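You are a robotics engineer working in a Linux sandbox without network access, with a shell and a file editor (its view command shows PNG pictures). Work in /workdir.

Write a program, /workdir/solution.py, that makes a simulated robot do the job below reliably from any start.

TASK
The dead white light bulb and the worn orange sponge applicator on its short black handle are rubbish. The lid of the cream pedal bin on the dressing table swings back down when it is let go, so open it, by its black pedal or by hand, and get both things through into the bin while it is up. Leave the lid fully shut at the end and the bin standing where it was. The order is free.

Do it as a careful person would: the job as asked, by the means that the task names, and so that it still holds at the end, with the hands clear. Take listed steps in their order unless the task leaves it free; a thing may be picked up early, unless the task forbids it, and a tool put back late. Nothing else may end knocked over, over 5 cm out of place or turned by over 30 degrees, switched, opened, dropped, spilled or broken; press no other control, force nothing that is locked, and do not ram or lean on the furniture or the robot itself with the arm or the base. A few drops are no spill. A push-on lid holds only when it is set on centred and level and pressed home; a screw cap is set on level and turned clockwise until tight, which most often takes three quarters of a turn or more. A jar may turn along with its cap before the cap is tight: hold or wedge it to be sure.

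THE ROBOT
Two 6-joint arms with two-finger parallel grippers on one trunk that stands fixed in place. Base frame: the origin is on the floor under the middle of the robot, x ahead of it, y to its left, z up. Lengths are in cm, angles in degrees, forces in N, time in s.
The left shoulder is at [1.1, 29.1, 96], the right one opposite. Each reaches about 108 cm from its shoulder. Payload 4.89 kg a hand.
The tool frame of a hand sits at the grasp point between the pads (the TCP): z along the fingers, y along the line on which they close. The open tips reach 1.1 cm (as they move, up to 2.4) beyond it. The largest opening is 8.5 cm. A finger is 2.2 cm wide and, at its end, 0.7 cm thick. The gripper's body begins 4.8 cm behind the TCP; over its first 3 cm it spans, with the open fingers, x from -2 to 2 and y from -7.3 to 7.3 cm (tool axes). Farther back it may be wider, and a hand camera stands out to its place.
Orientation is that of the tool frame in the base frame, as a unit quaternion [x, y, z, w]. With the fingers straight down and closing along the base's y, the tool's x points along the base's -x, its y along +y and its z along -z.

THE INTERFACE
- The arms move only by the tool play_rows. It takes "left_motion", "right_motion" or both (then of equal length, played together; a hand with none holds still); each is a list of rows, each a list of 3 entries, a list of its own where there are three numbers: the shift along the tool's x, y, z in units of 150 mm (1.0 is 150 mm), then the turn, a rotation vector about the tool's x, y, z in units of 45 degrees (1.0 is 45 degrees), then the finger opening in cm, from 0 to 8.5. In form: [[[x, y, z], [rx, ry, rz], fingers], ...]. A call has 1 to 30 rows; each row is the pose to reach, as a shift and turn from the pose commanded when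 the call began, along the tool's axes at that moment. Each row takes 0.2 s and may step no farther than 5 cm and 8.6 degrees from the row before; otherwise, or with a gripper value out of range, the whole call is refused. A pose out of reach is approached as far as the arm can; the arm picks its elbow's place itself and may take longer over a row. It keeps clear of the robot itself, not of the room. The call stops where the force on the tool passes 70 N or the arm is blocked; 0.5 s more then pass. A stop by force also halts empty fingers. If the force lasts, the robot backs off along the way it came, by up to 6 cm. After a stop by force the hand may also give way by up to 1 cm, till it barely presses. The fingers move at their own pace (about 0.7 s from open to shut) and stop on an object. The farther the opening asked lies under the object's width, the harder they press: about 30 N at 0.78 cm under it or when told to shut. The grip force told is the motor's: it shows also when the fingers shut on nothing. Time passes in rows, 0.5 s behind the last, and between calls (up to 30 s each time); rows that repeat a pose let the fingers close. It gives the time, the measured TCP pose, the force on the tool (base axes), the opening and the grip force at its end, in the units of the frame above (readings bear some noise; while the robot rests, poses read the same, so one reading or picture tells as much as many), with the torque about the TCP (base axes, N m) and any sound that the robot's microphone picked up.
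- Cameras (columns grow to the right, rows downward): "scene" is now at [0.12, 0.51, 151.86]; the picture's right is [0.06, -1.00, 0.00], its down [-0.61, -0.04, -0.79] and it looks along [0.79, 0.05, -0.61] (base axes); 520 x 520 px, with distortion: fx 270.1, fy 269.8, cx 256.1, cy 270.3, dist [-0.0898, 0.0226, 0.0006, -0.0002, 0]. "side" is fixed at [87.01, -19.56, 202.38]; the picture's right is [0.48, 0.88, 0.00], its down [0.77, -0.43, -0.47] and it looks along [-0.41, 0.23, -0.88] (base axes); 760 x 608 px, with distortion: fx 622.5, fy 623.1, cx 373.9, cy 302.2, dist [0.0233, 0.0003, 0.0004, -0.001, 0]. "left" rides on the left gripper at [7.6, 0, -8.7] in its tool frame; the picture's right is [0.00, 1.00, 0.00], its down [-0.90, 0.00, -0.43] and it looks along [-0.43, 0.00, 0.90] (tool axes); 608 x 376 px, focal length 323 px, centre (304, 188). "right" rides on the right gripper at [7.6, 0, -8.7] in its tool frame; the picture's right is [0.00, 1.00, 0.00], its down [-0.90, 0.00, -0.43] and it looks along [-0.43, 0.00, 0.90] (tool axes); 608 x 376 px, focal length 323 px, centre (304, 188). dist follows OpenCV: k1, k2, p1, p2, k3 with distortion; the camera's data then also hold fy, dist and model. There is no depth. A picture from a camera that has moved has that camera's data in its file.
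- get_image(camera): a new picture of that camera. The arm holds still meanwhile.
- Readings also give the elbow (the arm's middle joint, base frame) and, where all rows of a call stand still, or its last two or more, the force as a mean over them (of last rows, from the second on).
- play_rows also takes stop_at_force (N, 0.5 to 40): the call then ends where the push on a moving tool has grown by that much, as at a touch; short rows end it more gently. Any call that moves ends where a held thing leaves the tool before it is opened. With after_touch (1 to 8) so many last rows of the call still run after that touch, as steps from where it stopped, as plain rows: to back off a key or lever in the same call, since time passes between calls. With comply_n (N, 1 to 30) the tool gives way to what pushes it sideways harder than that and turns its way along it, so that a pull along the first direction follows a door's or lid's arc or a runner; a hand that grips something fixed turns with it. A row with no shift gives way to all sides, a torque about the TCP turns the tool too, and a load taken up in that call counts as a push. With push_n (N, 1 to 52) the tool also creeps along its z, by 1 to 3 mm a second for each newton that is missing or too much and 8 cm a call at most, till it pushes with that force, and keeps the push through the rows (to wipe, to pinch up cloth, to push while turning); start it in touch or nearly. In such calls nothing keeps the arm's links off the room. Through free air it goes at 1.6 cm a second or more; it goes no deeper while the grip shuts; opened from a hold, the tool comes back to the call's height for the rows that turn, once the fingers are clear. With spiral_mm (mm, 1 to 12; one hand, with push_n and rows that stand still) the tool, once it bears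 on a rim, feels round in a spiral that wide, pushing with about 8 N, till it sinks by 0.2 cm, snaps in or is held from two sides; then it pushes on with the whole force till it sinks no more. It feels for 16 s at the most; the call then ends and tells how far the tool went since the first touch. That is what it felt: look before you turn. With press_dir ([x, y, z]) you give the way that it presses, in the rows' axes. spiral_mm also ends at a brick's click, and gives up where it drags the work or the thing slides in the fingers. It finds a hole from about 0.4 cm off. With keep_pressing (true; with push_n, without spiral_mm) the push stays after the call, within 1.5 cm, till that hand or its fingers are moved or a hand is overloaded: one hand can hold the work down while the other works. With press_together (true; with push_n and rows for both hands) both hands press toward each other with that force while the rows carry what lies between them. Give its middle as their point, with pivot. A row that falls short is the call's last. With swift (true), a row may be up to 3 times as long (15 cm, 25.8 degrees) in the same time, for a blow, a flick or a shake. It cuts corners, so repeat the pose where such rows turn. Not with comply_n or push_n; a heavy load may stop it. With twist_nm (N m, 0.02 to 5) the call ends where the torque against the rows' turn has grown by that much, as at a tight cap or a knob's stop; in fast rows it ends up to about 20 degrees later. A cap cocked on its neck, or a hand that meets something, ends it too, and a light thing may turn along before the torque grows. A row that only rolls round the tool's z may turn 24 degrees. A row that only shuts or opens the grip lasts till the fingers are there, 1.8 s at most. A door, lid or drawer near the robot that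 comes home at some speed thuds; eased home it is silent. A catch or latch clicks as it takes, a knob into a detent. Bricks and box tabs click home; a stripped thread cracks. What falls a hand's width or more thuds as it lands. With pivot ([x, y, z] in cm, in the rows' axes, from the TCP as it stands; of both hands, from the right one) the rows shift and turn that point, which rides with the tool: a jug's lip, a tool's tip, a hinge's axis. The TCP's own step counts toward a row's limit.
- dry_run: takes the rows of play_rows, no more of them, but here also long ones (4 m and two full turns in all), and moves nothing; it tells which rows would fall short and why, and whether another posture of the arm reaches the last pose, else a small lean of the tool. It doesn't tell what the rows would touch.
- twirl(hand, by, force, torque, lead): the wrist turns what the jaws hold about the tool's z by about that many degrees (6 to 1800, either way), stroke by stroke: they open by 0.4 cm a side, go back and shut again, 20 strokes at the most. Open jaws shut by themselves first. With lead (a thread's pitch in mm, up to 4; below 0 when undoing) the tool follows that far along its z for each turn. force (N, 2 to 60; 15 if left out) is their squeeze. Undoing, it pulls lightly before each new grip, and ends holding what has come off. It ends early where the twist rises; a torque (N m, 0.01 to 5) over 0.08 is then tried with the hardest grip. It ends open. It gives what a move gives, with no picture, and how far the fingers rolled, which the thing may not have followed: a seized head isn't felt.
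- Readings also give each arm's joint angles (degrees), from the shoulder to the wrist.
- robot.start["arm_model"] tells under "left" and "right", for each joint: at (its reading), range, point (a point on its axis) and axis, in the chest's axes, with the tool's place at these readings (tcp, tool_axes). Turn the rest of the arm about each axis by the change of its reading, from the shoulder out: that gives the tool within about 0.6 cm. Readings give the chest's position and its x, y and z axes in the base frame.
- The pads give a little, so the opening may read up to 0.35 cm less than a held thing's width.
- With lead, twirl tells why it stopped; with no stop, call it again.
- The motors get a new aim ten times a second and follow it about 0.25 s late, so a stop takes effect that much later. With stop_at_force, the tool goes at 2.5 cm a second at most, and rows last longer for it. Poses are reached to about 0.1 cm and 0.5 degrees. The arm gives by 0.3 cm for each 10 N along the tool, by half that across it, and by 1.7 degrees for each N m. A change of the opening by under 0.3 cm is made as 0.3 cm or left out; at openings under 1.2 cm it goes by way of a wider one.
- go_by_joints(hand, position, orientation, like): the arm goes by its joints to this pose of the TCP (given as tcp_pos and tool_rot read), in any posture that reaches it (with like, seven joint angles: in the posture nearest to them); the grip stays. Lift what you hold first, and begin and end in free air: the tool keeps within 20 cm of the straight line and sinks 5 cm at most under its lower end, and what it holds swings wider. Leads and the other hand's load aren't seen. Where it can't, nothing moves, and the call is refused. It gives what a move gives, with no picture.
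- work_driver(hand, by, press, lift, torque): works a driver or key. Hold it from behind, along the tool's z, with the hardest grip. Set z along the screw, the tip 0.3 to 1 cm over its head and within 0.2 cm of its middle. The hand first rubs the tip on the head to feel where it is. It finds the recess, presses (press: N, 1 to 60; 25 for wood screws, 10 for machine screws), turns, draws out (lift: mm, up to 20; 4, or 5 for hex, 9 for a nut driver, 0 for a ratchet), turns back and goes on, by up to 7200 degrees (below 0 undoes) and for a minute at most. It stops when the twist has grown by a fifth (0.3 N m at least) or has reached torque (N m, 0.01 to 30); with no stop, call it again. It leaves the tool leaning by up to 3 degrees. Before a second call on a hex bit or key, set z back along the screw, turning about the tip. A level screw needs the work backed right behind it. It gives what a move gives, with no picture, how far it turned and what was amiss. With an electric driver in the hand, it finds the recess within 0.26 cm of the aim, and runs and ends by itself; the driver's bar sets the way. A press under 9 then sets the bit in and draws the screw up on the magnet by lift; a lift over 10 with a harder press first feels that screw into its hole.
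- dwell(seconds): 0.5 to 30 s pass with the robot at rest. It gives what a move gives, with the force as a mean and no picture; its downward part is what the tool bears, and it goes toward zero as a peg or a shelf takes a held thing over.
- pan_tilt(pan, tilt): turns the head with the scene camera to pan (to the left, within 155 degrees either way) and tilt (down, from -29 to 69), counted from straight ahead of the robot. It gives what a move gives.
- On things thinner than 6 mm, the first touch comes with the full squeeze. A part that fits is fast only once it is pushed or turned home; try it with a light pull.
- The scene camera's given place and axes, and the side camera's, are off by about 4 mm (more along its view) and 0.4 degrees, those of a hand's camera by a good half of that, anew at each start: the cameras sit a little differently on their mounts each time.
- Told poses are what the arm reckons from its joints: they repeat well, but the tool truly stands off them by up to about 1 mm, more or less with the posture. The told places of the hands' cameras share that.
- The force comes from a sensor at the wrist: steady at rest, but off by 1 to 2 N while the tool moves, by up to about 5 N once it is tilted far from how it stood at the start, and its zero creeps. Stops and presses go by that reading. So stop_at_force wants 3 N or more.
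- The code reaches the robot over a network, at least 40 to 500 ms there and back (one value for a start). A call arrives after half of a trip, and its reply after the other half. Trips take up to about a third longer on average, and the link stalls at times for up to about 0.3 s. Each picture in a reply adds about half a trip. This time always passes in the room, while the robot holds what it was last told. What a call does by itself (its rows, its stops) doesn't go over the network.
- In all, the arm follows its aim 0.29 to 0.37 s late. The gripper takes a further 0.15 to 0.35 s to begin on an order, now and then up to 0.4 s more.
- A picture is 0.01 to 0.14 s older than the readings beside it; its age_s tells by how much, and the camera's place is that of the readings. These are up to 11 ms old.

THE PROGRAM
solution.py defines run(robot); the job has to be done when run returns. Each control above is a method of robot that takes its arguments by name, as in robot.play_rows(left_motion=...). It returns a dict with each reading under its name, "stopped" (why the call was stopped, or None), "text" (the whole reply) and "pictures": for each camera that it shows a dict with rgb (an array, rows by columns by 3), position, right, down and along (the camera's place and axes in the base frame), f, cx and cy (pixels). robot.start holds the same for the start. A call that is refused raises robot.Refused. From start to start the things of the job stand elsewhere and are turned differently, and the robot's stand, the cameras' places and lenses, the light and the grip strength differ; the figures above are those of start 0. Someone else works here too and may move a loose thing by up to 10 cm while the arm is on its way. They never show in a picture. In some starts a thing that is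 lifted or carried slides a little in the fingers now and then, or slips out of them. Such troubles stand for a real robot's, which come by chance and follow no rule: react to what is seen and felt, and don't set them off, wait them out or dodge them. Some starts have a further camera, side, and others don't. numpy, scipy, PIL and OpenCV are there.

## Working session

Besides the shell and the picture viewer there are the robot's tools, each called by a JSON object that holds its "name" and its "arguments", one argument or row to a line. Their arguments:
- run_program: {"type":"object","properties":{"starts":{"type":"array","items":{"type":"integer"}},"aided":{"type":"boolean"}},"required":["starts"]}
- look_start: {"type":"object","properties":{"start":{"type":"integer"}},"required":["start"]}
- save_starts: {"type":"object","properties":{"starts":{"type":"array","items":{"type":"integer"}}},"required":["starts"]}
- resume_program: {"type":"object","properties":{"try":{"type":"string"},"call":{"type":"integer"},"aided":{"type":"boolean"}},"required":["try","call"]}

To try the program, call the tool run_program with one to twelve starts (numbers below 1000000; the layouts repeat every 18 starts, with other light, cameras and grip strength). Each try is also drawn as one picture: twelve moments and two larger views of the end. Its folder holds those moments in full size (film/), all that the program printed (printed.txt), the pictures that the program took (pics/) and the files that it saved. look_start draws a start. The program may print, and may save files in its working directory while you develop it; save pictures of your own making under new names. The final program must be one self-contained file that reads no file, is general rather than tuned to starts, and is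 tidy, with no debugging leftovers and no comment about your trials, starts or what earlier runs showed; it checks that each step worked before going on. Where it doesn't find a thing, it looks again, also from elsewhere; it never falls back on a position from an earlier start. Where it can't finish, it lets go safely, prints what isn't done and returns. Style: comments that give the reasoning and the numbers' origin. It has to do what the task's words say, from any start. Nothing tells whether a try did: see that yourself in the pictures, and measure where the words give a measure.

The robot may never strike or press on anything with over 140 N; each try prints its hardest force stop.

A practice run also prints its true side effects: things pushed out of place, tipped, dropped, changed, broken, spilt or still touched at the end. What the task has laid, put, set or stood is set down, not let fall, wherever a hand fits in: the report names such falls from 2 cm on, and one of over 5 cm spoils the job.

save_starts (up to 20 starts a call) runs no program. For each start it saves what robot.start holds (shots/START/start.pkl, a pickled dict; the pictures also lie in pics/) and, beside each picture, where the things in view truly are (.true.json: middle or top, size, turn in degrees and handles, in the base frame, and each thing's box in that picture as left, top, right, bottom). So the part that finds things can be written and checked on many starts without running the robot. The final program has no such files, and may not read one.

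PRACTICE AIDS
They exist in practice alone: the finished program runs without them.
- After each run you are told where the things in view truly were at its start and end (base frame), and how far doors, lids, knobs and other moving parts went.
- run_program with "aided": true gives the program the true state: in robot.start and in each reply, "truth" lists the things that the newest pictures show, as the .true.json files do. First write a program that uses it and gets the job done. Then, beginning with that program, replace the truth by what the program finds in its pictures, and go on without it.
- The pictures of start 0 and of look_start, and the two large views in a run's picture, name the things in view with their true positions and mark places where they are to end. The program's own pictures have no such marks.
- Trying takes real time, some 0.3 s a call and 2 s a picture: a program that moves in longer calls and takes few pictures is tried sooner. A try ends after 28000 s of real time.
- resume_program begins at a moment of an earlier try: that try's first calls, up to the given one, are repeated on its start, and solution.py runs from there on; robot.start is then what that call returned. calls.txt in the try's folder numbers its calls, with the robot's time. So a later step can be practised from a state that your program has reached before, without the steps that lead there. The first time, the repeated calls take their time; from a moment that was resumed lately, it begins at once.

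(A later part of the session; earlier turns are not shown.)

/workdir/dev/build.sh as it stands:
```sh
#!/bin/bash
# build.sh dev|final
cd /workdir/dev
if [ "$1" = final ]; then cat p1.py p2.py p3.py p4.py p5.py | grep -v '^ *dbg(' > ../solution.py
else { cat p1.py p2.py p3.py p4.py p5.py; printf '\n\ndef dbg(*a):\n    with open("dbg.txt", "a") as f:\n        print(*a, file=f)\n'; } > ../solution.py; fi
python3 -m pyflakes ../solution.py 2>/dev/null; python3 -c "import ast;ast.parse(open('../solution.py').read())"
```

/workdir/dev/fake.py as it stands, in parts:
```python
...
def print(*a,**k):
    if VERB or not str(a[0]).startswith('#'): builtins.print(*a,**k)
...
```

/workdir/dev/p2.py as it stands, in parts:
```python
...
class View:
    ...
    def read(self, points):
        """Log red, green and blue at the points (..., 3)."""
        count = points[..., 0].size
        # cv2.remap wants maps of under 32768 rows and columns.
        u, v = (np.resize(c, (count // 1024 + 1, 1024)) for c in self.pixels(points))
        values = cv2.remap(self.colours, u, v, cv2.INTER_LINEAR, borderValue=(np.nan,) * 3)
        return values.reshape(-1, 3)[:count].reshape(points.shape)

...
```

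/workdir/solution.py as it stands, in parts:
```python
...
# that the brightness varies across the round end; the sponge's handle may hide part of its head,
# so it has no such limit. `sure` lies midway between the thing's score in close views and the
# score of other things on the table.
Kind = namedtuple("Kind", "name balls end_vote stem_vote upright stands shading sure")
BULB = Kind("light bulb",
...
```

```bash
cd /workdir; sed -n 720,1061p solution.py
```

```text
        return View(self.robot.get_image(camera="scene")["pictures"]["scene"], False)

    # The bin and its lid

    def locate_bin(self):
        """Looks with all three cameras, if need be with the head turned this way and that."""
        for pan in (None, 0, 25, -25):
            if pan is not None:
                self.robot.pan_tilt(pan=pan, tilt=38)   # down to the middle of the table
            bin_ = find_bin([self.scene(), *(arm.look() for arm in self.arms)])
            if bin_:
                return bin_
        raise GiveUp("the bin wasn't found")

    def view_of_bin(self):
        """The presser's picture from where it shows the pedal, both bands and the tab."""
        centre, front = self.planner.bin
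        turn, radius = combinations(np.arange(-45, 46, 15), [29, 25])
        out = heading(bearing(front) + turn)
        poses = Pose(centre + radius[:, None] * out + (RIM + 12) * UP,
                     tool_axes(leaning(22, out), out))
        if not self.go_to_best(self.presser, poses, np.abs(turn) - radius, opening=OPEN):
            raise GiveUp("there is no clear way to the front of the bin")
        self.presser.grip(OPEN)
        return self.presser.look()

    def leave_lid(self):
        """Takes the picker out of the lid's swing and out of the presser's way."""
        arm, spot = self.picker, self.search_spots()[0]
        if len(arm.load):
            clear = self.go(arm, Pose(level(spot) + (arm.pose.position[2] * UP), arm.pose.axes))
        else:
            clear = self.aim_camera(spot, 55, 0)
        if not clear:
            raise GiveUp("there is no clear way to the side of the bin")

    def open_lid(self):
        for _ in range(4):
            expected, view = self.planner.bin, self.view_of_bin()
            self.planner.bin = find_bin([view]) or self.locate_bin()
            # Two looks that agree within their errors show that the bin stands still.
            if apart(self.planner.bin.centre, expected.centre) < 1.5:
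                self.tab_score = plate_score(view, TAB, *self.planner.bin)
                if self.press_pedal():
                    return
                self.release_pedal()
        raise GiveUp("the pedal didn't lift the lid")

    def pedal_force(self):
        return self.presser.upward_force - self.unloaded

    def pedal_is_down(self):
        travel = self.pedal_rest - self.presser.pose.position[2]
        # 0.6 covers the late stop at the first touch and the pads' give.
        return abs(travel - PEDAL_TRAVEL) < 0.6 and self.pedal_force() > PRESSING

    def press_pedal(self):
        """Gives whether the pedal is felt to be down and the lid is seen to be up."""
        arm, (centre, front), touch = self.presser, self.planner.bin, PEDAL_TOP + PRESS_REACH
        # The wrist leans off the bin's wall, and also to one side where the arm would fold up.
        turn, tilt = combinations(np.arange(-60, 61, 20), [22, 30])
        poses = Pose(np.tile(centre + PRESS_RADIUS * front + (touch + 1.5) * UP, (len(turn), 1)),
                     tool_axes(leaning(tilt, heading(bearing(front) + turn)), front))
        arm.grip(SHUT)
        above = self.go_to_best(arm, poses, np.abs(turn) + tilt, run_up=6, margin=2)
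        if not above:
            return False
        arm.move(above, 1.0)
        shut = mouth_brightness(self.scene(), self.planner.bin)
        self.unloaded = arm.upward_force
        touched = arm.lower(3, 0.2, stop_at_force=PRESSING)
        self.pedal_rest = arm.pose.position[2]
        # A touch at another height isn't the pedal's.
        if not touched or abs(self.pedal_rest - touch) > 0.8:
            return False
        arm.lower(PEDAL_TRAVEL, 0.25)
        self.seat_pedal()
        self.planner.lid_up = True
        # The liner is about five times as dark as the lid; twice is asked.
        darker = shut - mouth_brightness(self.scene(), self.planner.bin)
        return self.pedal_is_down() and darker > np.log(2)

    def seat_pedal(self):
        """The arm gives a little, so it goes on in small steps till the pedal's stop holds it.
        A step against the stop adds about 6 N."""
        arm = self.presser
        for _ in range(8):
            before = arm.pose.position[2]
            if arm.lower(0.25, 0.15) or before - arm.pose.position[2] < 0.08:
                break
        self.seated = self.pedal_force()

    def release_pedal(self):
        arm = self.presser
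        if self.pedal_rest is None:
            return
        arm.lower(arm.pose.position[2] - self.pedal_rest + 0.3, 0.15)
        # The lid's edge moves ten times as far as the pedal; at 0.5 cm a second it lands silently.
        for _ in range(8):
            if self.pedal_force() < PRESSING / 2:
                break
            arm.lower(-0.3, 0.01)
        arm.move(backed_off(arm.pose, 7), 1.5)
        self.pedal_rest, self.planner.lid_up = None, False

    def check_lid(self):
        """Seen from the same place, the tab has to show as it did before the lid was opened.
        Standing 1 cm high, with the lid ajar by 2 degrees, it loses two thirds of its score."""
        if self.tab_score is not None:
            score = plate_score(self.view_of_bin(), TAB, *self.planner.bin)
            if score < 0.6 * self.tab_score:
                raise GiveUp("the lid isn't shut, or the bin isn't where it was")
            print("The lid is shut and the bin stands where it was.")

    # Finding a thing

    def search_spots(self):
        """Points on the table whose surveys cover the picker's side of the bin and its front."""
        beside = WORKSPACE + [0, self.planner.bin.centre[1], 0]
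        return [beside + [ahead, self.picker.outward * aside, 0]
                for ahead, aside in ((4, 40), (-8, 20), (-6, 60), (14, 35), (-14, 0), (-8, -20))]

    def aim_camera(self, target, distance, aside):
        """Takes the picker's camera to about so far from the target, on the robot's side and by
        the angle `aside` off the straight way. Slanting by 30 degrees, it sees a thing's stem."""
        arm = self.picker
        turn, slant, further = combinations(np.arange(-60, 61, 15), [30, 20, 40], [0, 8, 16])
        back = heading(180 + aside + turn)
        axes = tool_axes(leaning(slant - CAMERA_PITCH, back), back)
        cameras = target - leaning(slant, back) * (distance + further)[:, None]
        cost = np.abs(turn) + np.abs(slant - 30) + 3 * further
        poses = Pose(cameras - axes @ CAMERA_AT, axes)
        if not self.go_to_best(arm, poses, cost, opening=OPEN, margin=4):
            return False
        if arm.opening < OPEN:
            arm.grip(OPEN)
        return True

    def views_of(self, target, distance):
        """Two pictures from different sides, which tell a solid thing from a flat likeness."""
        return [self.picker.look() for aside in (-22, 22)
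                if self.aim_camera(target, distance, self.view_turn + aside)]

    def find(self, kind):
        """Surveys the table from afar, and takes a close look at whatever resembles the thing."""
        self.planner.bystander = NO_BALLS
        for spot in self.search_spots():
            hints = find_things(self.views_of(spot, 55), kind, spot, (30, 40), self.planner.bin)
            # From afar a finger may hide the thing in one of the pictures, so less is asked.
            for hint in (hint for hint in hints[:2] if hint.score > 0.7 * kind.sure):
                views = self.views_of(hint.centre, 32)
                # 14 cm covers the 10 by which someone may have moved it meanwhile.
                for thing in find_things(views, kind, hint.centre, 14, self.planner.bin)[:1]:
                    if thing.score > kind.sure:
                        self.note_bystander(thing, views)
                        return thing
        return None

    def note_bystander(self, thing, views):
        """Has the planner keep off the other piece of rubbish, if that stands near."""
        for kind in self.rubbish:
            if kind is not thing.kind:
                for other in find_things(views, kind, thing.centre, 14, self.planner.bin)[:1]:
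                    if other.score > 0.8 * kind.sure:
                        self.planner.bystander = thing_balls(other)

    # Picking it up and putting it in

    def plan_grasp(self, thing):
        """The best clear grasp, or None."""
        # Close to the bin, less margin and less play between the fingers have to do; the run up is
        # slow and ends at a touch.
        for margin, play in ((MARGIN, 3.5), (1.5, 3.5), (0.7, 2.0), (0.4, 1.6)):
            for point, width, angle in holds(thing):
                opening = min(width + play, OPEN)
                poses, cost = grasp_poses(thing, point, angle, opening, self.planner.bin)
                run_up = (HOVER - point[2]) / -poses.axes[:, 2, 2]
                clear = self.planner.clear_poses(self.picker, poses, cost, run_up, opening, margin)
                for pose, hover in clear:
                    return Grasp(pose, hover, width, opening)
        return None

    def hover_over(self, thing):
        self.grasp = self.plan_grasp(thing)
        if self.grasp is None:
            return False
        if abs(self.picker.opening - self.grasp.opening) > 0.1:
            self.picker.grip(self.grasp.opening)
        return self.go(self.picker, self.grasp.hover)

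    def pick_up(self, thing):
        """From the hover pose; gives whether the thing is in the hand and lifted."""
        arm = self.picker
        # The last look is the most exact, and shows whether the thing is still there.
        thing = fit_thing([arm.look()], thing.kind, thing.centre, thing.axis[None])
        if thing.score < thing.kind.sure or not self.hover_over(thing):
            return False
        pose, hover, width, opening = self.grasp
        if not arm.move(pose, 0.5, stop_at_force=TOUCH):
            arm.grip(SHUT)
            # The pads give by up to 0.35, and neither thing is quite round.
            if abs(arm.width - width) < 0.8:
                self.lift(thing)
                return True
            arm.grip(opening)
        arm.move(hover, 2)
        return False

    def lift(self, thing):
        arm, pose = self.picker, self.grasp.pose
        centres, (along, radii) = thing_balls(thing)[:, :3], thing.kind.balls.T
        held = np.linalg.norm(centres - pose.position, axis=1).argmin()
        along, closing = (along - along[held])[:, None], pose.axes[:, 1]
        # The pads turn the thing square to themselves, and its free end may swing down; the model
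        # covers both, with 0.5 more for what the pictures are off by.
        square = unit(thing.axis - closing * (closing @ thing.axis))
        centres = centres[held] + np.vstack([along * square, -np.abs(along) * UP])
        radii = np.tile(radii, 2) + 0.5
        arm.load = np.column_stack([(centres - pose.position) @ pose.axes, radii])
        # High enough to pass over the other thing.
        rise = BULB_TOP + MARGIN - (centres[:, 2] - radii).min()
        top = backed_off(pose, rise / -pose.axes[2, 2])
        try:
            stopped = arm.move(top, 2)
        except Slipped:
            arm.move(top, 2)    # up and away from the fallen thing before any move to the side
            raise
        if stopped:
            raise GiveUp(f"the {thing.kind.name} couldn't be lifted ({stopped})")

    def release_poses(self):
        """Yields poses in which to let go, deepest first, each with the pose from which to enter.
        The open lid leans over half of the mouth, so the hand has to come in aslant."""
        arm, (centre, front) = self.picker, self.planner.bin
        tilt, lean, yaw, ahead, aside, depth = combinations(
            [15, 25, 35, 45, 60], np.arange(-60, 91, 15), np.arange(0, 360, 30),
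            [-2, 0, 2, 4], np.arange(-4, 7, 2), np.arange(-6, 13, 2))
        z = leaning(tilt, heading(180 + arm.outward * lean))
        to_robot = -arm.outward * np.cross(UP, front)
        poses = Pose(centre + ahead[:, None] * front + aside[:, None] * to_robot
                     + (RIM - depth)[:, None] * UP, tool_axes(z, heading(yaw)))
        load, radii = placed(poses, arm.load[:, :3]), arm.load[:, 3]
        run_up = np.maximum(RIM + MARGIN - (load[..., 2] - radii).min(1), 0) / -z[:, 2]
        # A centimetre of depth is worth 20 degrees of turning or 4 cm off the mouth's middle.
        cost = (np.abs(arm.roll(poses) - arm.roll(arm.pose)) / 20 + tilt / 20
                + np.hypot(ahead, aside) / 4 - depth)
        # All of the thing must be over the mouth, and the fingers side by side, or it would stay
        # lying on the lower one.
        fit = (((apart(load, centre) + radii).max(1) < MOUTH_RADIUS - 1)
               & (np.abs(poses.axes[:, 2, 1]) < 0.45))
        for margin in (MARGIN, 1.5):
            clear = self.planner.clear_poses(arm, at(poses, fit), cost[fit], run_up[fit],
                                             min(arm.width + LET_GO, OPEN), margin)
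            # Neighbours in the list are alike, and fail alike.
            yield from islice(clear, 0, 40, 10)

    def put_in(self):
        arm = self.picker
        if not self.planner.lid_up:
            self.leave_lid()
            self.open_lid()
        for release, entry in self.release_poses():
            if self.go(arm, entry):
                break
        else:
            raise GiveUp("there is no clear way into the bin")
        if not self.pedal_is_down():
            raise GiveUp("the hand has come off the pedal")
        try:
            self.drop_at(release)
        finally:
            arm.move(entry, 2.5)    # the only way out is the way in

    def drop_at(self, release):
        arm = self.picker
        stopped = arm.move(release, 0.5, stop_at_force=TOUCH)
        if stopped:
            raise GiveUp(f"the way into the bin is blocked ({stopped})")
        arm.grip(min(arm.width + LET_GO, OPEN))
        # Fingers that now shut on nothing show that the thing has gone down into the bin.
        arm.grip(SHUT)
        if arm.width > EMPTY:
            raise GiveUp("the thing stayed in the hand")
        arm.load = NO_BALLS

    def approach(self, kind):
        """Finds the thing and goes over it; gives it, or None."""
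        thing = self.find(kind)
        return thing if thing and self.hover_over(thing) else None

    def throw_away(self, kind):
        """One try at one thing; gives whether it went in."""
        thing = self.approach(kind)
        if not thing and self.planner.lid_up:
            # The presser or the lid may hide it, or be in the way.
            self.leave_lid()
            self.release_pedal()
            self.go(self.presser, self.presser.home)
            thing = self.approach(kind)
        try:
            if thing and self.pick_up(thing):
                self.put_in()
                print(f"The {kind.name} is in the bin.")
                return True
        except Slipped:
            print(f"The {kind.name} slipped out of the fingers.")
        return False

    # Ending

    def put_back(self):
        """Sets a thing that is still held down where it was taken."""
        arm = self.picker
        if not len(arm.load):
            return
        pose, hover, _, opening = self.grasp
        if not self.go(arm, hover):
            raise GiveUp("there is no clear way to set the held thing down")
        arm.move(pose, 0.5, stop_at_force=TOUCH)
        arm.load = NO_BALLS
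        arm.grip(opening)
        arm.move(hover, 2)

    def withdraw(self):
        """Both hands are in free air by now; they go back to where they began if they can."""
        for arm in (self.presser, self.picker):
            self.go(arm, arm.home)


def run(robot):
    job = Job(robot)
    # The steps after the first leave things safe and the hands clear, whatever became of it.
    for step in (job.do, job.put_back, job.leave_lid, job.release_pedal, job.check_lid,
                 job.withdraw):
        try:
            step()
        except (GiveUp, Slipped, robot.Refused) as trouble:
            print(f"Trouble: {trouble}.")
        if job.planner is None:
            break
    for kind in job.rubbish:
        print(f"Not done: the {kind.name} isn't known to be in the bin.")
```

```bash
cd /workdir/dev; python3 - <<'E'
import re
for f in ['p1.py','p2.py']:
    s=open(f).read()
    old="""# so it has no such limit. `sure` lies midway between the thing's score in close views and the
# score of other things on the table.
"""
    new="""# so it has no such limit. `sure` lies between the thing's score in close views and what clutter
# commonly reaches; a thing has to pass it twice, from different places, before it is touched.
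"""
    if old in s:
        open(f,'w').write(s.replace(old,new)); print(f)
E
./build.sh final; awk 'length>100' ../solution.py; grep -n "sure" ../solution.py; cp ../solution.py final_v1.py; md5sum ../solution.py
```

```text
23:# Sizes of the table and the bin, measured in calibrated pictures and by touch.
95:    difference is a contrast whatever the exposure; they are NaN where nothing can be seen."""
234:# so it has no such limit. `sure` lies midway between the thing's score in close views and the
236:Kind = namedtuple("Kind", "name balls end_vote stem_vote upright stands shading sure")
240:            any_edge, any_edge, upright=1, stands=2.85, shading=0.2, sure=0.47)
244:              upright=-1, stands=4.4, shading=np.inf, sure=0.65)
588:        # A load should travel low, and over the table. That surely reaches as near to the robot as
869:            for hint in (hint for hint in hints[:2] if hint.score > 0.7 * kind.sure):
873:                    if thing.score > kind.sure:
883:                    if other.score > 0.8 * kind.sure:
915:        if thing.score < thing.kind.sure or not self.hover_over(thing):
2679dc3c148bee6e67b5d7aecf7ebe5b  ../solution.py
```

{"name": "run_program", "arguments": {
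  "starts": [75,76,77,78,79,80,81,82,83,84,85,86]
}}

```text
start 75: the program ran to its end; ended at 173 s after 90 calls; force stops 0; side effects: none; picture: runs/014_start75/film.png
truly, at the start (base frame, cm): pedal bin lid middle [60.0, 9.0, 112.3], turned to -0.0 degrees (shut 0.0, open 94.0); sponge applicator middle [47.9, -39.1, 79.1], turned -48.0 degrees; pedal bin middle [60.1, 8.9, 93.2], turned -124.0 degrees; warm white light bulb middle [60.5, -42.0, 81.2], turned 108.0 degrees
truly, at the end (base frame, cm): pedal bin lid middle [60.0, 9.0, 112.3], turned to -0.0 degrees (shut 0.0, open 94.0); sponge applicator middle [58.0, 7.7, 81.5], turned -12.0 degrees; pedal bin middle [60.1, 8.9, 93.2], turned -124.0 degrees; warm white light bulb middle [64.5, 15.3, 80.8], turned 37.0 degrees
truly, parts that move: pedal bin lid turns from 0 (shut) to 94 (open) degrees: -0 at the start, -0 to 68.2 on the way, -0 at the end; pedal turns from 0 (shut) to 6 (open) degrees: -0 at the start, -0 to 6.5 on the way, -0 at the end; palette lid turns from 0 (shut) to 135 (open) degrees: -0 at the start, -0 to -0 on the way, -0 at the end; mirror head turns from 0 (shut) to 180 (open) degrees: -0 at the start, -0 to -0 on the way, -0 at the end
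The sponge applicator is in the bin.
The light bulb is in the bin.
The lid is shut and the bin stands where it was.

start 76: the program ran to its end; ended at 173 s after 79 calls; force stops 0; side effects: none; picture: runs/014_start76/film.png
truly, at the start (base frame, cm): pedal bin lid middle [69.3, 3.1, 112.3], turned to -0.0 degrees (shut 0.0, open 94.0); sponge applicator middle [56.3, -27.1, 79.1], turned 177.0 degrees; pedal bin middle [69.4, 3.0, 93.2], turned -144.0 degrees; warm white light bulb middle [57.4, -36.4, 81.2], turned -89.0 degrees
truly, at the end (base frame, cm): pedal bin lid middle [69.3, 3.1, 112.3], turned to -0.0 degrees (shut 0.0, open 94.0); sponge applicator middle [62.2, 7.3, 80.0], turned -149.0 degrees; pedal bin middle [69.4, 3.0, 93.2], turned -144.0 degrees; warm white light bulb middle [73.5, -0.6, 80.8], turned -128.0 degrees
truly, parts that move: pedal bin lid turns from 0 (shut) to 94 (open) degrees: -0 at the start, -0 to 68.2 on the way, -0 at the end; pedal turns from 0 (shut) to 6 (open) degrees: -0 at the start, -0 to 6.5 on the way, -0 at the end; silver hair clip arm turns from 0 (shut) to 24 (open) degrees: -0 at the start, -0 to -0 on the way, -0 at the end; mirror light knob turns from 0 (shut) to 120 (open) degrees: 0 at the start, 0 to 0 on the way, 0 at the end; gold hair clip arm turns from 0 (shut) to 24 (open) degrees: -0 at the start, -0 to -0 on the way, -0 at the end; palette lid turns from 0 (shut) to 135 (open) degrees: -0 at the start, -0 to -0 on the way, -0 at the end; face powder compact lid turns from 0 (shut) to 130 (open) degrees: -0 at the start, -0 to -0 on the way, -0 at the end; mirror head turns from 0 (shut) to 180 (open) degrees: -0 at the start, -0 to -0 on the way, -0 at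 the end
The light bulb is in the bin.
The sponge applicator is in the bin.
The lid is shut and the bin stands where it was.

start 77: the program ran to its end; ended at 158 s after 78 calls; force stops 0; side effects: none; picture: runs/014_start77/film.png
truly, at the start (base frame, cm): pedal bin lid middle [62.6, 18.5, 112.3], turned to -0.0 degrees (shut 0.0, open 94.0); sponge applicator middle [52.6, -22.2, 79.1], turned -7.0 degrees; pedal bin middle [62.7, 18.5, 93.2], turned -100.0 degrees; warm white light bulb middle [64.9, -24.0, 81.2], turned -78.0 degrees
truly, at the end (base frame, cm): pedal bin lid middle [62.6, 18.5, 112.3], turned to -0.0 degrees (shut 0.0, open 94.0); sponge applicator middle [55.6, 14.6, 80.0], turned 114.0 degrees; pedal bin middle [62.7, 18.5, 93.2], turned -100.0 degrees; warm white light bulb middle [69.1, 21.3, 80.8], turned -7.0 degrees
truly, parts that move: pedal bin lid turns from 0 (shut) to 94 (open) degrees: -0 at the start, -0 to 68.2 on the way, -0 at the end; pedal turns from 0 (shut) to 6 (open) degrees: -0 at the start, -0 to 6.5 on the way, -0 at the end; palette lid turns from 0 (shut) to 135 (open) degrees: -0 at the start, -0 to -0 on the way, -0 at the end; mirror light knob turns from 0 (shut) to 120 (open) degrees: 0 at the start, 0 to 0 on the way, 0 at the end; mirror head turns from 0 (shut) to 180 (open) degrees: -0 at the start, -0 to -0 on the way, -0 at the end
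The light bulb is in the bin.
The sponge applicator is in the bin.
The lid is shut and the bin stands where it was.

start 78: the program ran to its end; ended at 156 s after 79 calls; force stops 0; side effects: none; picture: runs/014_start78/film.png
truly, at the start (base frame, cm): pedal bin lid middle [72.8, 4.1, 112.3], turned to -0.0 degrees (shut 0.0, open 94.0); sponge applicator middle [60.1, -22.9, 79.1], turned -99.0 degrees; pedal bin middle [72.9, 4.0, 93.2], turned -136.0 degrees; warm white light bulb middle [60.4, -42.0, 81.2], turned -164.0 degrees
truly, at the end (base frame, cm): pedal bin lid middle [72.8, 4.1, 112.3], turned to -0.0 degrees (shut 0.0, open 94.0); sponge applicator middle [66.4, 7.9, 80.0], turned -117.0 degrees; pedal bin middle [72.9, 4.0, 93.2], turned -136.0 degrees; warm white light bulb middle [78.1, 6.3, 80.8], turned 95.0 degrees
truly, parts that move: pedal bin lid turns from 0 (shut) to 94 (open) degrees: -0 at the start, -0 to 68.2 on the way, -0 at the end; pedal turns from 0 (shut) to 6 (open) degrees: -0 at the start, -0 to 6.5 on the way, -0 at the end; silver hair clip arm turns from 0 (shut) to 24 (open) degrees: -0 at the start, -0 to -0 on the way, -0 at the end; palette lid turns from 0 (shut) to 135 (open) degrees: -0 at the start, -0 to -0 on the way, -0 at the end; mirror head turns from 0 (shut) to 180 (open) degrees: -0 at the start, -0 to -0 on the way, -0 at the end; mirror light knob turns from 0 (shut) to 120 (open) degrees: 0 at the start, 0 to 0 on the way, 0 at the end
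The light bulb is in the bin.
The sponge applicator is in the bin.
The lid is shut and the bin stands where it was.

start 79: the program ran to its end; ended at 190 s after 89 calls; force stops 0; side effects: none; picture: runs/014_start79/film.png
truly, at the start (base frame, cm): pedal bin lid middle [63.5, -1.9, 112.3], turned to -0.0 degrees (shut 0.0, open 94.0); sponge applicator middle [43.1, -26.6, 79.1], turned -49.0 degrees; pedal bin middle [63.6, -1.9, 93.2], turned -100.0 degrees; warm white light bulb middle [53.4, -46.6, 81.2], turned 1.0 degrees
truly, at the end (base frame, cm): pedal bin lid middle [63.5, -1.9, 112.3], turned to -0.0 degrees (shut 0.0, open 94.0); sponge applicator middle [68.7, -0.5, 80.0], turned 78.0 degrees; pedal bin middle [63.6, -1.9, 93.2], turned -100.0 degrees; warm white light bulb middle [56.5, -1.6, 80.8], turned 145.0 degrees
truly, parts that move: pedal bin lid turns from 0 (shut) to 94 (open) degrees: -0 at the start, -0 to 68.2 on the way, -0 at the end; pedal turns from 0 (shut) to 6 (open) degrees: -0 at the start, -0 to 6.5 on the way, -0 at the end; palette lid turns from 0 (shut) to 135 (open) degrees: -0 at the start, -0 to -0 on the way, -0 at the end; mirror light knob turns from 0 (shut) to 120 (open) degrees: 0 at the start, 0 to 0 on the way, 0 at the end; mirror head turns from 0 (shut) to 180 (open) degrees: -0 at the start, -0 to -0 on the way, -0 at the end; silver hair clip arm turns from 0 (shut) to 24 (open) degrees: -0 at the start, -0 to -0 on the way, -0 at the end; gold hair clip arm turns from 0 (shut) to 24 (open) degrees: -0 at the start, -0 to -0 on the way, -0 at the end; black hair clip arm turns from 0 (shut) to 24 (open) degrees: -0 at the start, -0 to -0 on the way, -0 at the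 end
The sponge applicator is in the bin.
The light bulb is in the bin.
The lid is shut and the bin stands where it was.

start 80: the program ran to its end; ended at 193 s after 96 calls; force stops 0; side effects: none; picture: runs/014_start80/film.png
truly, at the start (base frame, cm): pedal bin lid middle [67.6, 12.4, 112.3], turned to -0.0 degrees (shut 0.0, open 94.0); sponge applicator middle [60.6, -11.6, 79.1], turned -23.0 degrees; pedal bin middle [67.7, 12.3, 93.2], turned -142.0 degrees; warm white light bulb middle [59.8, -27.2, 81.2], turned 150.0 degrees
truly, at the end (base frame, cm): pedal bin lid middle [67.6, 12.4, 112.3], turned to -0.0 degrees (shut 0.0, open 94.0); sponge applicator middle [71.8, 19.2, 80.0], turned -70.0 degrees; pedal bin middle [67.7, 12.3, 93.2], turned -142.0 degrees; warm white light bulb middle [71.2, 7.1, 80.8], turned -118.0 degrees
truly, parts that move: pedal bin lid turns from 0 (shut) to 94 (open) degrees: -0 at the start, -0 to 68.2 on the way, -0 at the end; pedal turns from 0 (shut) to 6 (open) degrees: -0 at the start, -0 to 6.5 on the way, -0 at the end; palette lid turns from 0 (shut) to 135 (open) degrees: -0 at the start, -0 to -0 on the way, -0 at the end; mirror light knob turns from 0 (shut) to 120 (open) degrees: 0 at the start, 0 to 0 on the way, 0 at the end
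The light bulb is in the bin.
The sponge applicator is in the bin.
The lid is shut and the bin stands where it was.

start 81: the program ran to its end; ended at 163 s after 82 calls; force stops 0; side effects: none; picture: runs/014_start81/film.png
truly, at the start (base frame, cm): pedal bin lid middle [61.5, 8.4, 112.3], turned to -0.0 degrees (shut 0.0, open 94.0); sponge applicator middle [66.6, -29.5, 79.1], turned -118.0 degrees; pedal bin middle [61.5, 8.3, 93.2], turned -167.0 degrees; warm white light bulb middle [56.6, -40.6, 81.2], turned 37.0 degrees
truly, at the end (base frame, cm): pedal bin lid middle [61.5, 8.4, 112.3], turned to -0.0 degrees (shut 0.0, open 94.0); sponge applicator middle [54.5, 12.0, 80.0], turned -85.0 degrees; pedal bin middle [61.5, 8.3, 93.2], turned -167.0 degrees; warm white light bulb middle [67.8, 7.4, 80.8], turned 71.0 degrees
truly, parts that move: pedal bin lid turns from 0 (shut) to 94 (open) degrees: -0 at the start, -0 to 68.2 on the way, -0 at the end; pedal turns from 0 (shut) to 6 (open) degrees: -0 at the start, -0 to 6.5 on the way, -0 at the end; silver hair clip arm turns from 0 (shut) to 24 (open) degrees: -0 at the start, -0 to -0 on the way, -0 at the end; palette lid turns from 0 (shut) to 135 (open) degrees: -0 at the start, -0 to -0 on the way, -0 at the end; mirror light knob turns from 0 (shut) to 120 (open) degrees: 0 at the start, 0 to 0 on the way, 0 at the end; mirror head turns from 0 (shut) to 180 (open) degrees: -0 at the start, -0 to -0 on the way, -0 at the end
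The light bulb is in the bin.
The sponge applicator is in the bin.
The lid is shut and the bin stands where it was.

start 82: the program ran to its end; ended at 192 s after 98 calls; force stops 0; side effects: none; picture: runs/014_start82/film.png
truly, at the start (base frame, cm): pedal bin lid middle [71.4, 19.7, 112.3], turned to -0.0 degrees (shut 0.0, open 94.0); sponge applicator middle [61.0, -42.4, 79.1], turned 48.0 degrees; pedal bin middle [71.4, 19.6, 93.2], turned -173.0 degrees; warm white light bulb middle [52.6, -7.9, 81.2], turned -90.0 degrees
truly, at the end (base frame, cm): pedal bin lid middle [71.4, 19.7, 112.3], turned to -0.0 degrees (shut 0.0, open 94.0); sponge applicator middle [71.3, 26.8, 80.0], turned 146.0 degrees; pedal bin middle [71.4, 19.6, 93.2], turned -173.0 degrees; warm white light bulb middle [71.0, 10.9, 80.7], turned 79.0 degrees
truly, parts that move: pedal bin lid turns from 0 (shut) to 94 (open) degrees: -0 at the start, -0 to 68.2 on the way, -0 at the end; pedal turns from 0 (shut) to 6 (open) degrees: -0 at the start, -0 to 6.5 on the way, -0 at the end; silver hair clip arm turns from 0 (shut) to 24 (open) degrees: -0 at the start, -0 to -0 on the way, -0 at the end; gold hair clip arm turns from 0 (shut) to 24 (open) degrees: -0 at the start, -0 to -0 on the way, -0 at the end; black hair clip arm turns from 0 (shut) to 24 (open) degrees: -0 at the start, -0 to -0 on the way, -0 at the end; palette lid turns from 0 (shut) to 135 (open) degrees: -0 at the start, -0 to -0 on the way, -0 at the end; mirror light knob turns from 0 (shut) to 120 (open) degrees: 0 at the start, 0 to 0 on the way, 0 at the end
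The light bulb is in the bin.
The sponge applicator is in the bin.
The lid is shut and the bin stands where it was.

start 83: the program ran to its end; ended at 176 s after 80 calls; force stops 0; side effects: none; picture: runs/014_start83/film.png
truly, at the start (base frame, cm): pedal bin lid middle [59.2, 20.4, 112.3], turned to -0.0 degrees (shut 0.0, open 94.0); sponge applicator middle [54.4, -10.5, 79.1], turned -66.0 degrees; pedal bin middle [59.3, 20.3, 93.2], turned -148.0 degrees; warm white light bulb middle [55.8, -37.3, 81.2], turned 1.0 degrees
truly, at the end (base frame, cm): pedal bin lid middle [59.3, 20.4, 112.3], turned to -0.0 degrees (shut 0.0, open 94.0); sponge applicator middle [52.6, 18.5, 80.0], turned 43.0 degrees; pedal bin middle [59.3, 20.3, 93.2], turned -148.0 degrees; warm white light bulb middle [64.6, 20.3, 80.8], turned 94.0 degrees
truly, parts that move: pedal bin lid turns from 0 (shut) to 94 (open) degrees: -0 at the start, -0 to 68.2 on the way, -0 at the end; pedal turns from 0 (shut) to 6 (open) degrees: -0 at the start, -0 to 6.5 on the way, -0 at the end; palette lid turns from 0 (shut) to 135 (open) degrees: -0 at the start, -0 to -0 on the way, -0 at the end; mirror light knob turns from 0 (shut) to 120 (open) degrees: 0 at the start, 0 to 0 on the way, 0 at the end
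The light bulb is in the bin.
The sponge applicator is in the bin.
The lid is shut and the bin stands where it was.

start 84: the program ran to its end; ended at 158 s after 79 calls; force stops 0; side effects: none; picture: runs/014_start84/film.png
truly, at the start (base frame, cm): pedal bin lid middle [69.1, -1.6, 112.3], turned to -0.0 degrees (shut 0.0, open 94.0); sponge applicator middle [47.6, -38.6, 79.1], turned -78.0 degrees; pedal bin middle [69.1, -1.7, 93.2], turned -155.0 degrees; warm white light bulb middle [56.4, -42.6, 81.2], turned -70.0 degrees
truly, at the end (base frame, cm): pedal bin lid middle [69.1, -1.6, 112.3], turned to -0.0 degrees (shut 0.0, open 94.0); sponge applicator middle [67.3, 3.4, 80.0], turned 152.0 degrees; pedal bin middle [69.1, -1.7, 93.2], turned -155.0 degrees; warm white light bulb middle [71.6, -9.0, 80.8], turned -78.0 degrees
truly, parts that move: pedal bin lid turns from 0 (shut) to 94 (open) degrees: -0 at the start, -0 to 68.2 on the way, -0 at the end; pedal turns from 0 (shut) to 6 (open) degrees: -0 at the start, -0 to 6.5 on the way, -0 at the end; silver hair clip arm turns from 0 (shut) to 24 (open) degrees: -0 at the start, -0 to -0 on the way, -0 at the end; gold hair clip arm turns from 0 (shut) to 24 (open) degrees: -0 at the start, -0 to -0 on the way, -0 at the end; mirror light knob turns from 0 (shut) to 120 (open) degrees: 0 at the start, 0 to 0 on the way, 0 at the end; black hair clip arm turns from 0 (shut) to 24 (open) degrees: -0 at the start, -0 to -0 on the way, -0 at the end; palette lid turns from 0 (shut) to 135 (open) degrees: -0 at the start, -0 to -0 on the way, -0 at the end; mirror head turns from 0 (shut) to 180 (open) degrees: -0 at the start, -0 to -0 on the way, -0 at the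 end
The light bulb is in the bin.
The sponge applicator is in the bin.
The lid is shut and the bin stands where it was.

start 85: the program ran to its end; ended at 159 s after 78 calls; force stops 0; side effects: none; picture: runs/014_start85/film.png
truly, at the start (base frame, cm): pedal bin lid middle [67.8, 11.1, 112.3], turned to -0.0 degrees (shut 0.0, open 94.0); sponge applicator middle [61.3, -11.3, 79.1], turned -53.0 degrees; pedal bin middle [67.9, 11.1, 93.2], turned -126.0 degrees; warm white light bulb middle [52.3, -35.5, 81.2], turned -144.0 degrees
truly, at the end (base frame, cm): pedal bin lid middle [67.8, 11.1, 112.3], turned to -0.0 degrees (shut 0.0, open 94.0); sponge applicator middle [61.7, 8.0, 80.0], turned -45.0 degrees; pedal bin middle [67.9, 11.1, 93.2], turned -126.0 degrees; warm white light bulb middle [69.6, 7.9, 83.6], turned -83.0 degrees
truly, parts that move: pedal bin lid turns from 0 (shut) to 94 (open) degrees: -0 at the start, -0 to 68.2 on the way, -0 at the end; pedal turns from 0 (shut) to 6 (open) degrees: -0 at the start, -0 to 6.5 on the way, -0 at the end; palette lid turns from 0 (shut) to 135 (open) degrees: -0 at the start, -0 to -0 on the way, -0 at the end; mirror head turns from 0 (shut) to 180 (open) degrees: -0 at the start, -0 to -0 on the way, -0 at the end; silver hair clip arm turns from 0 (shut) to 24 (open) degrees: -0 at the start, -0 to -0 on the way, -0 at the end; mirror light knob turns from 0 (shut) to 120 (open) degrees: 0 at the start, 0 to 0 on the way, 0 at the end
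The light bulb is in the bin.
The sponge applicator is in the bin.
The lid is shut and the bin stands where it was.

start 86: the program ran to its end; ended at 157 s after 76 calls; force stops 0; side effects: none; picture: runs/014_start86/film.png
truly, at the start (base frame, cm): pedal bin lid middle [63.6, 12.1, 112.3], turned to -0.0 degrees (shut 0.0, open 94.0); sponge applicator middle [59.6, -39.3, 79.1], turned 157.0 degrees; pedal bin middle [63.7, 12.1, 93.2], turned -99.0 degrees; warm white light bulb middle [47.4, -13.4, 81.2], turned 23.0 degrees
truly, at the end (base frame, cm): pedal bin lid middle [63.6, 12.1, 112.3], turned to -0.0 degrees (shut 0.0, open 94.0); sponge applicator middle [65.7, 13.6, 81.5], turned -136.0 degrees; pedal bin middle [63.7, 12.1, 93.2], turned -99.0 degrees; warm white light bulb middle [59.5, 16.8, 80.8], turned 34.0 degrees
truly, parts that move: pedal bin lid turns from 0 (shut) to 94 (open) degrees: -0 at the start, -0 to 68.2 on the way, -0 at the end; pedal turns from 0 (shut) to 6 (open) degrees: -0 at the start, -0 to 6.5 on the way, -0 at the end; mirror light knob turns from 0 (shut) to 120 (open) degrees: 0 at the start, 0 to 0 on the way, 0 at the end; mirror head turns from 0 (shut) to 180 (open) degrees: -0 at the start, -0 to -0 on the way, -0 at the end; palette lid turns from 0 (shut) to 135 (open) degrees: -0 at the start, -0 to -0 on the way, -0 at the end
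The light bulb is in the bin.
The sponge applicator is in the bin.
The lid is shut and the bin stands where it was.
```

```bash
cd /workdir; grep -n "lies midway" dev/p*.py; sed -n 232,236p solution.py | cat -A | cut -c1-130; for s in 75 80; do echo == $s; cut -c1-150 runs/014_start$s/calls.txt | sed -n 28,75p; done; ls runs/014_start75
```

```text
dev/p3.py:26:# so it has no such limit. `sure` lies midway between the thing's score in close views and the
# its axis and `stands` the height of the round end's centre over the table. `shading` is the most$
# that the brightness varies across the round end; the sponge's handle may hide part of its head,$
# so it has no such limit. `sure` lies midway between the thing's score in close views and the$
# score of other things on the table.$
Kind = namedtuple("Kind", "name balls end_vote stem_vote upright stands shading sure")$
== 75
28 39.4 s play_rows
29 40.9 s play_rows
30 41.0 s get_image
31 43.1 s play_rows
32 43.2 s get_image
33 45.9 s play_rows
34 46.0 s get_image
35 48.0 s play_rows
36 48.0 s get_image
37 50.6 s play_rows
38 52.1 s play_rows
39 52.2 s get_image
40 53.2 s play_rows
41 58.5 s play_rows
42 60.2 s play_rows
43 62.3 s play_rows
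44 66.5 s play_rows
45 67.8 s play_rows
46 69.1 s play_rows
47 73.4 s play_rows
48 74.9 s play_rows
49 76.6 s play_rows
50 78.1 s play_rows
51 79.5 s play_rows
52 82.2 s play_rows
53 83.9 s play_rows
54 84.0 s get_image
55 86.2 s play_rows
56 86.2 s get_image
57 89.6 s play_rows
58 89.7 s get_image
59 91.7 s play_rows
60 91.7 s get_image
61 94.2 s play_rows
62 94.3 s get_image
63 95.3 s play_rows
64 98.6 s play_rows
65 101.7 s play_rows
66 103.9 s play_rows
67 106.6 s play_rows
68 112.0 s play_rows
69 114.3 s play_rows
70 117.8 s play_rows
71 121.1 s play_rows
72 122.6 s play_rows
73 125.4 s play_rows
74 127.3 s play_rows
75 128.7 s play_rows
== 80
28 42.5 s get_image
29 43.7 s play_rows
30 46.5 s play_rows
31 48.1 s play_rows
32 50.3 s play_rows
33 54.0 s play_rows
34 55.9 s play_rows
35 57.5 s play_rows
36 61.1 s play_rows
37 64.7 s play_rows
38 66.3 s play_rows
39 68.3 s play_rows
40 70.3 s play_rows
41 74.2 s play_rows
42 76.1 s play_rows
43 76.4 s get_image
44 78.7 s play_rows
45 78.9 s get_image
46 82.4 s play_rows
47 82.6 s get_image
48 84.9 s play_rows
49 85.1 s get_image
50 87.0 s play_rows
51 89.5 s play_rows
52 89.7 s get_image
53 90.9 s play_rows
54 96.3 s play_rows
55 98.0 s play_rows
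56 100.1 s play_rows
57 102.9 s play_rows
58 105.8 s play_rows
59 107.2 s play_rows
60 107.4 s get_image
61 109.7 s play_rows
62 109.9 s get_image
63 113.6 s play_rows
64 113.8 s get_image
65 115.9 s play_rows
66 116.2 s get_image
67 118.1 s play_rows
68 120.1 s play_rows
69 120.3 s get_image
70 121.5 s play_rows
71 126.9 s play_rows
72 129.2 s play_rows
73 131.5 s play_rows
74 135.0 s play_rows
75 136.6 s play_rows
calls.txt
film
film.png
pics
printed.txt
solution.py
```

View /workdir/runs/014_start75/film.png

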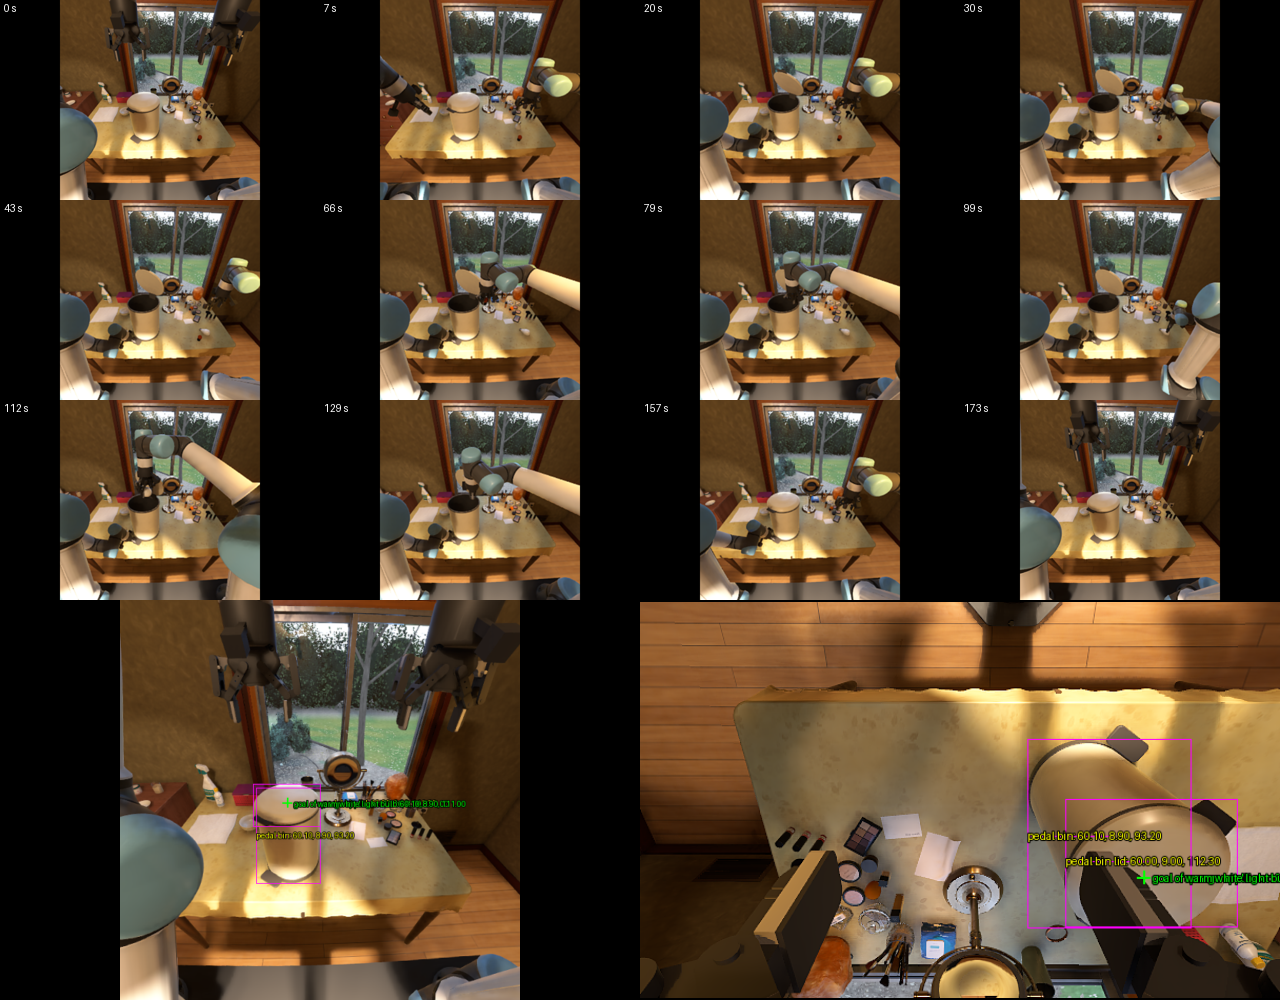

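View /workdir/runs/014_start80/film.png

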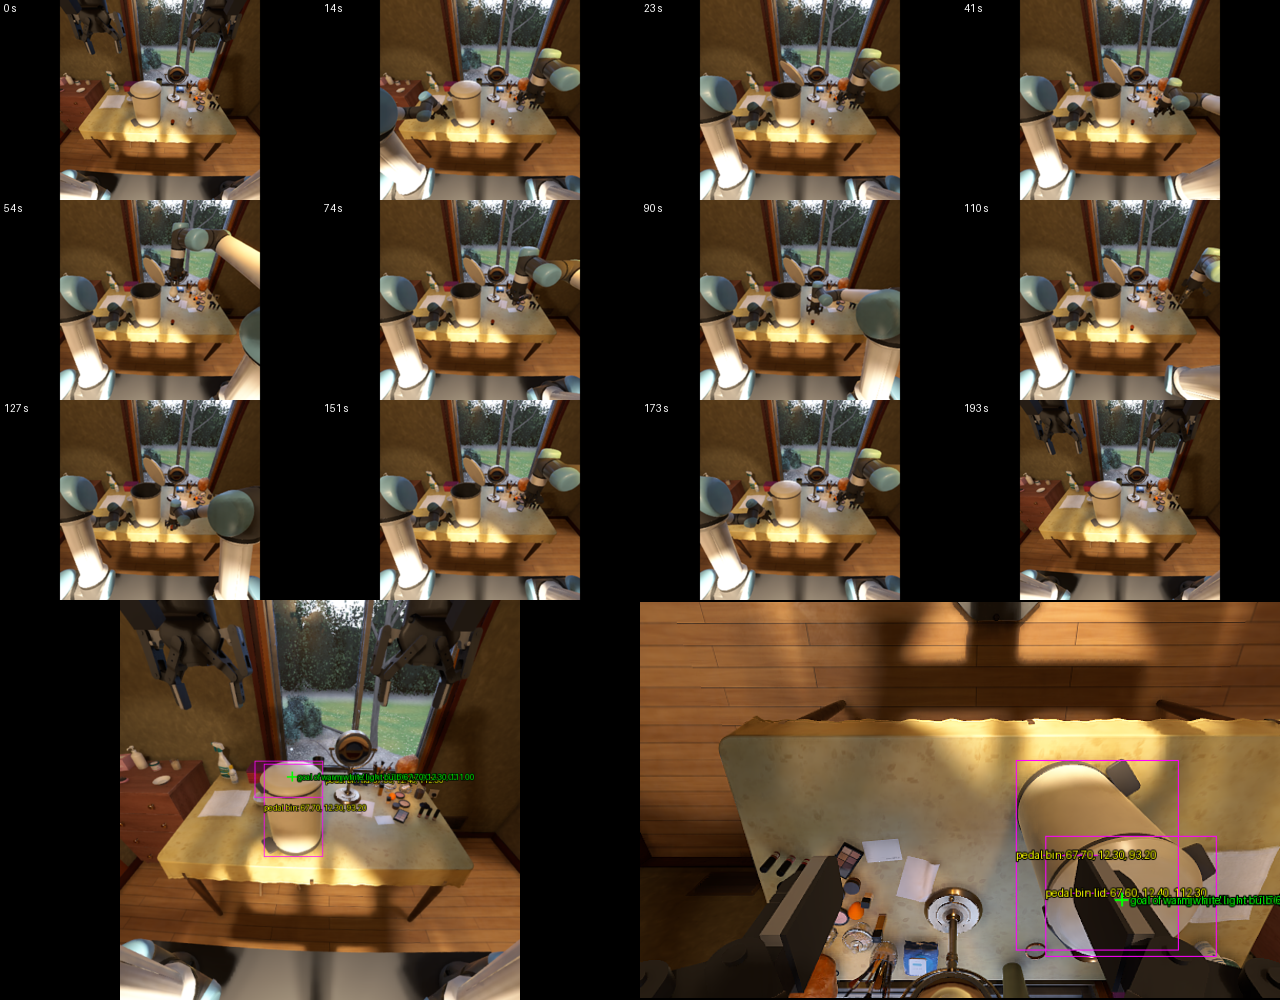

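```bash
cd /workdir; for s in 75 79 80 82; do echo == $s; ls runs/014_start$s/pics | grep png | tr '\n' ' '; echo; done; cut -c1-100 runs/014_start75/calls.txt | sed -n 15,32p; cut -c1-100 runs/014_start79/calls.txt | sed -n 15,36p;  cut -c1-100 runs/014_start82/calls.txt | sed -n 40,72p
```

```text
== 75
000_left.png 000_right.png 000_scene.png 000_side.png 001_scene.png 002_left.png 003_right.png 008_left.png 013_scene.png 019_scene.png 021_right.png 023_right.png 026_right.png 028_right.png 032_right.png 035_right.png 038_right.png 040_right.png 042_right.png 046_right.png 065_right.png 068_right.png 070_right.png 073_right.png 075_right.png 110_left.png 
== 79
000_left.png 000_right.png 000_scene.png 000_side.png 001_scene.png 002_left.png 003_right.png 008_left.png 013_scene.png 020_scene.png 022_right.png 024_right.png 027_right.png 029_right.png 033_right.png 037_right.png 039_right.png 042_right.png 044_right.png 048_right.png 067_right.png 069_right.png 072_right.png 074_right.png 078_right.png 110_left.png 
== 80
000_left.png 000_right.png 000_scene.png 000_side.png 001_scene.png 002_left.png 003_right.png 008_left.png 013_scene.png 020_scene.png 022_right.png 024_right.png 027_right.png 029_right.png 033_right.png 053_right.png 055_right.png 058_right.png 060_right.png 064_right.png 074_right.png 077_right.png 079_right.png 082_right.png 085_right.png 117_left.png 
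== 82
000_left.png 000_right.png 000_scene.png 000_side.png 001_scene.png 002_left.png 003_right.png 008_left.png 013_scene.png 020_scene.png 022_right.png 024_right.png 027_right.png 029_right.png 033_right.png 051_right.png 053_right.png 056_right.png 058_right.png 062_right.png 072_right.png 075_right.png 077_right.png 079_right.png 083_right.png 119_left.png 
15 22.6 s play_rows
16 22.7 s get_image
17 24.3 s play_rows
18 24.3 s get_image
19 26.6 s play_rows
20 26.7 s get_image
21 30.2 s play_rows
22 30.2 s get_image
23 32.2 s play_rows
24 32.2 s get_image
25 34.9 s play_rows
26 36.4 s play_rows
27 36.5 s get_image
28 39.4 s play_rows
29 40.9 s play_rows
30 41.0 s get_image
31 43.1 s play_rows
32 43.2 s get_image
15 25.1 s play_rows
16 26.3 s play_rows
17 26.5 s get_image
18 28.0 s play_rows
19 28.2 s get_image
20 30.5 s play_rows
21 30.7 s get_image
22 34.3 s play_rows
23 34.5 s get_image
24 36.6 s play_rows
25 36.8 s get_image
26 39.6 s play_rows
27 41.3 s play_rows
28 41.5 s get_image
29 44.3 s play_rows
30 46.0 s play_rows
31 46.1 s get_image
32 48.5 s play_rows
33 48.6 s get_image
34 52.0 s play_rows
35 52.2 s get_image
36 54.3 s play_rows
40 68.0 s play_rows
41 69.9 s play_rows
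42 70.0 s get_image
43 72.3 s play_rows
44 72.3 s get_image
45 75.2 s play_rows
46 75.3 s get_image
47 77.3 s play_rows
48 77.3 s get_image
49 79.1 s play_rows
50 80.8 s play_rows
51 80.9 s get_image
52 81.9 s play_rows
53 87.4 s play_rows
54 89.3 s play_rows
55 91.1 s play_rows
56 93.0 s play_rows
57 96.0 s play_rows
58 97.5 s play_rows
59 97.6 s get_image
60 99.8 s play_rows
61 99.8 s get_image
62 102.6 s play_rows
63 102.7 s get_image
64 104.8 s play_rows
65 104.9 s get_image
66 106.7 s play_rows
67 108.6 s play_rows
68 108.7 s get_image
69 109.7 s play_rows
70 115.1 s play_rows
71 116.8 s play_rows
72 119.0 s play_rows
```

```bash
cd /workdir; python3 - <<'E'
from PIL import Image, ImageDraw
rows=[(75,['026','028','032','035']),(79,['027','029','033','037']),(80,['058','060','064','074']),(82,['056','058','062','072'])]
W,H=456,282
im=Image.new('RGB',(W*4,H*4))
for r,(s,l) in enumerate(rows):
    for c,n in enumerate(l):
        p=Image.open(f'runs/014_start{s}/pics/{n}_right.png').convert('RGB').resize((W,H))
        ImageDraw.Draw(p).text((4,4),f'{s} {n}',fill=(255,255,0))
        im.paste(p,(c*W,r*H))
im.save('dev/chk14.png')
E
ls runs/014_start75/film; cat runs/014_start75/printed.txt; sed -n 49,62p runs/014_start80/calls.txt
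```

```text
00_0s.png
01_7s.png
02_20s.png
03_30s.png
04_43s.png
05_66s.png
06_79s.png
07_99s.png
08_112s.png
09_129s.png
10_157s.png
11_173s.png
The sponge applicator is in the bin.
The light bulb is in the bin.
The lid is shut and the bin stands where it was.
49 85.1 s get_image
50 87.0 s play_rows
51 89.5 s play_rows
52 89.7 s get_image
53 90.9 s play_rows
54 96.3 s play_rows
55 98.0 s play_rows
56 100.1 s play_rows
57 102.9 s play_rows
58 105.8 s play_rows
59 107.2 s play_rows
60 107.4 s get_image
61 109.7 s play_rows
62 109.9 s get_image
```

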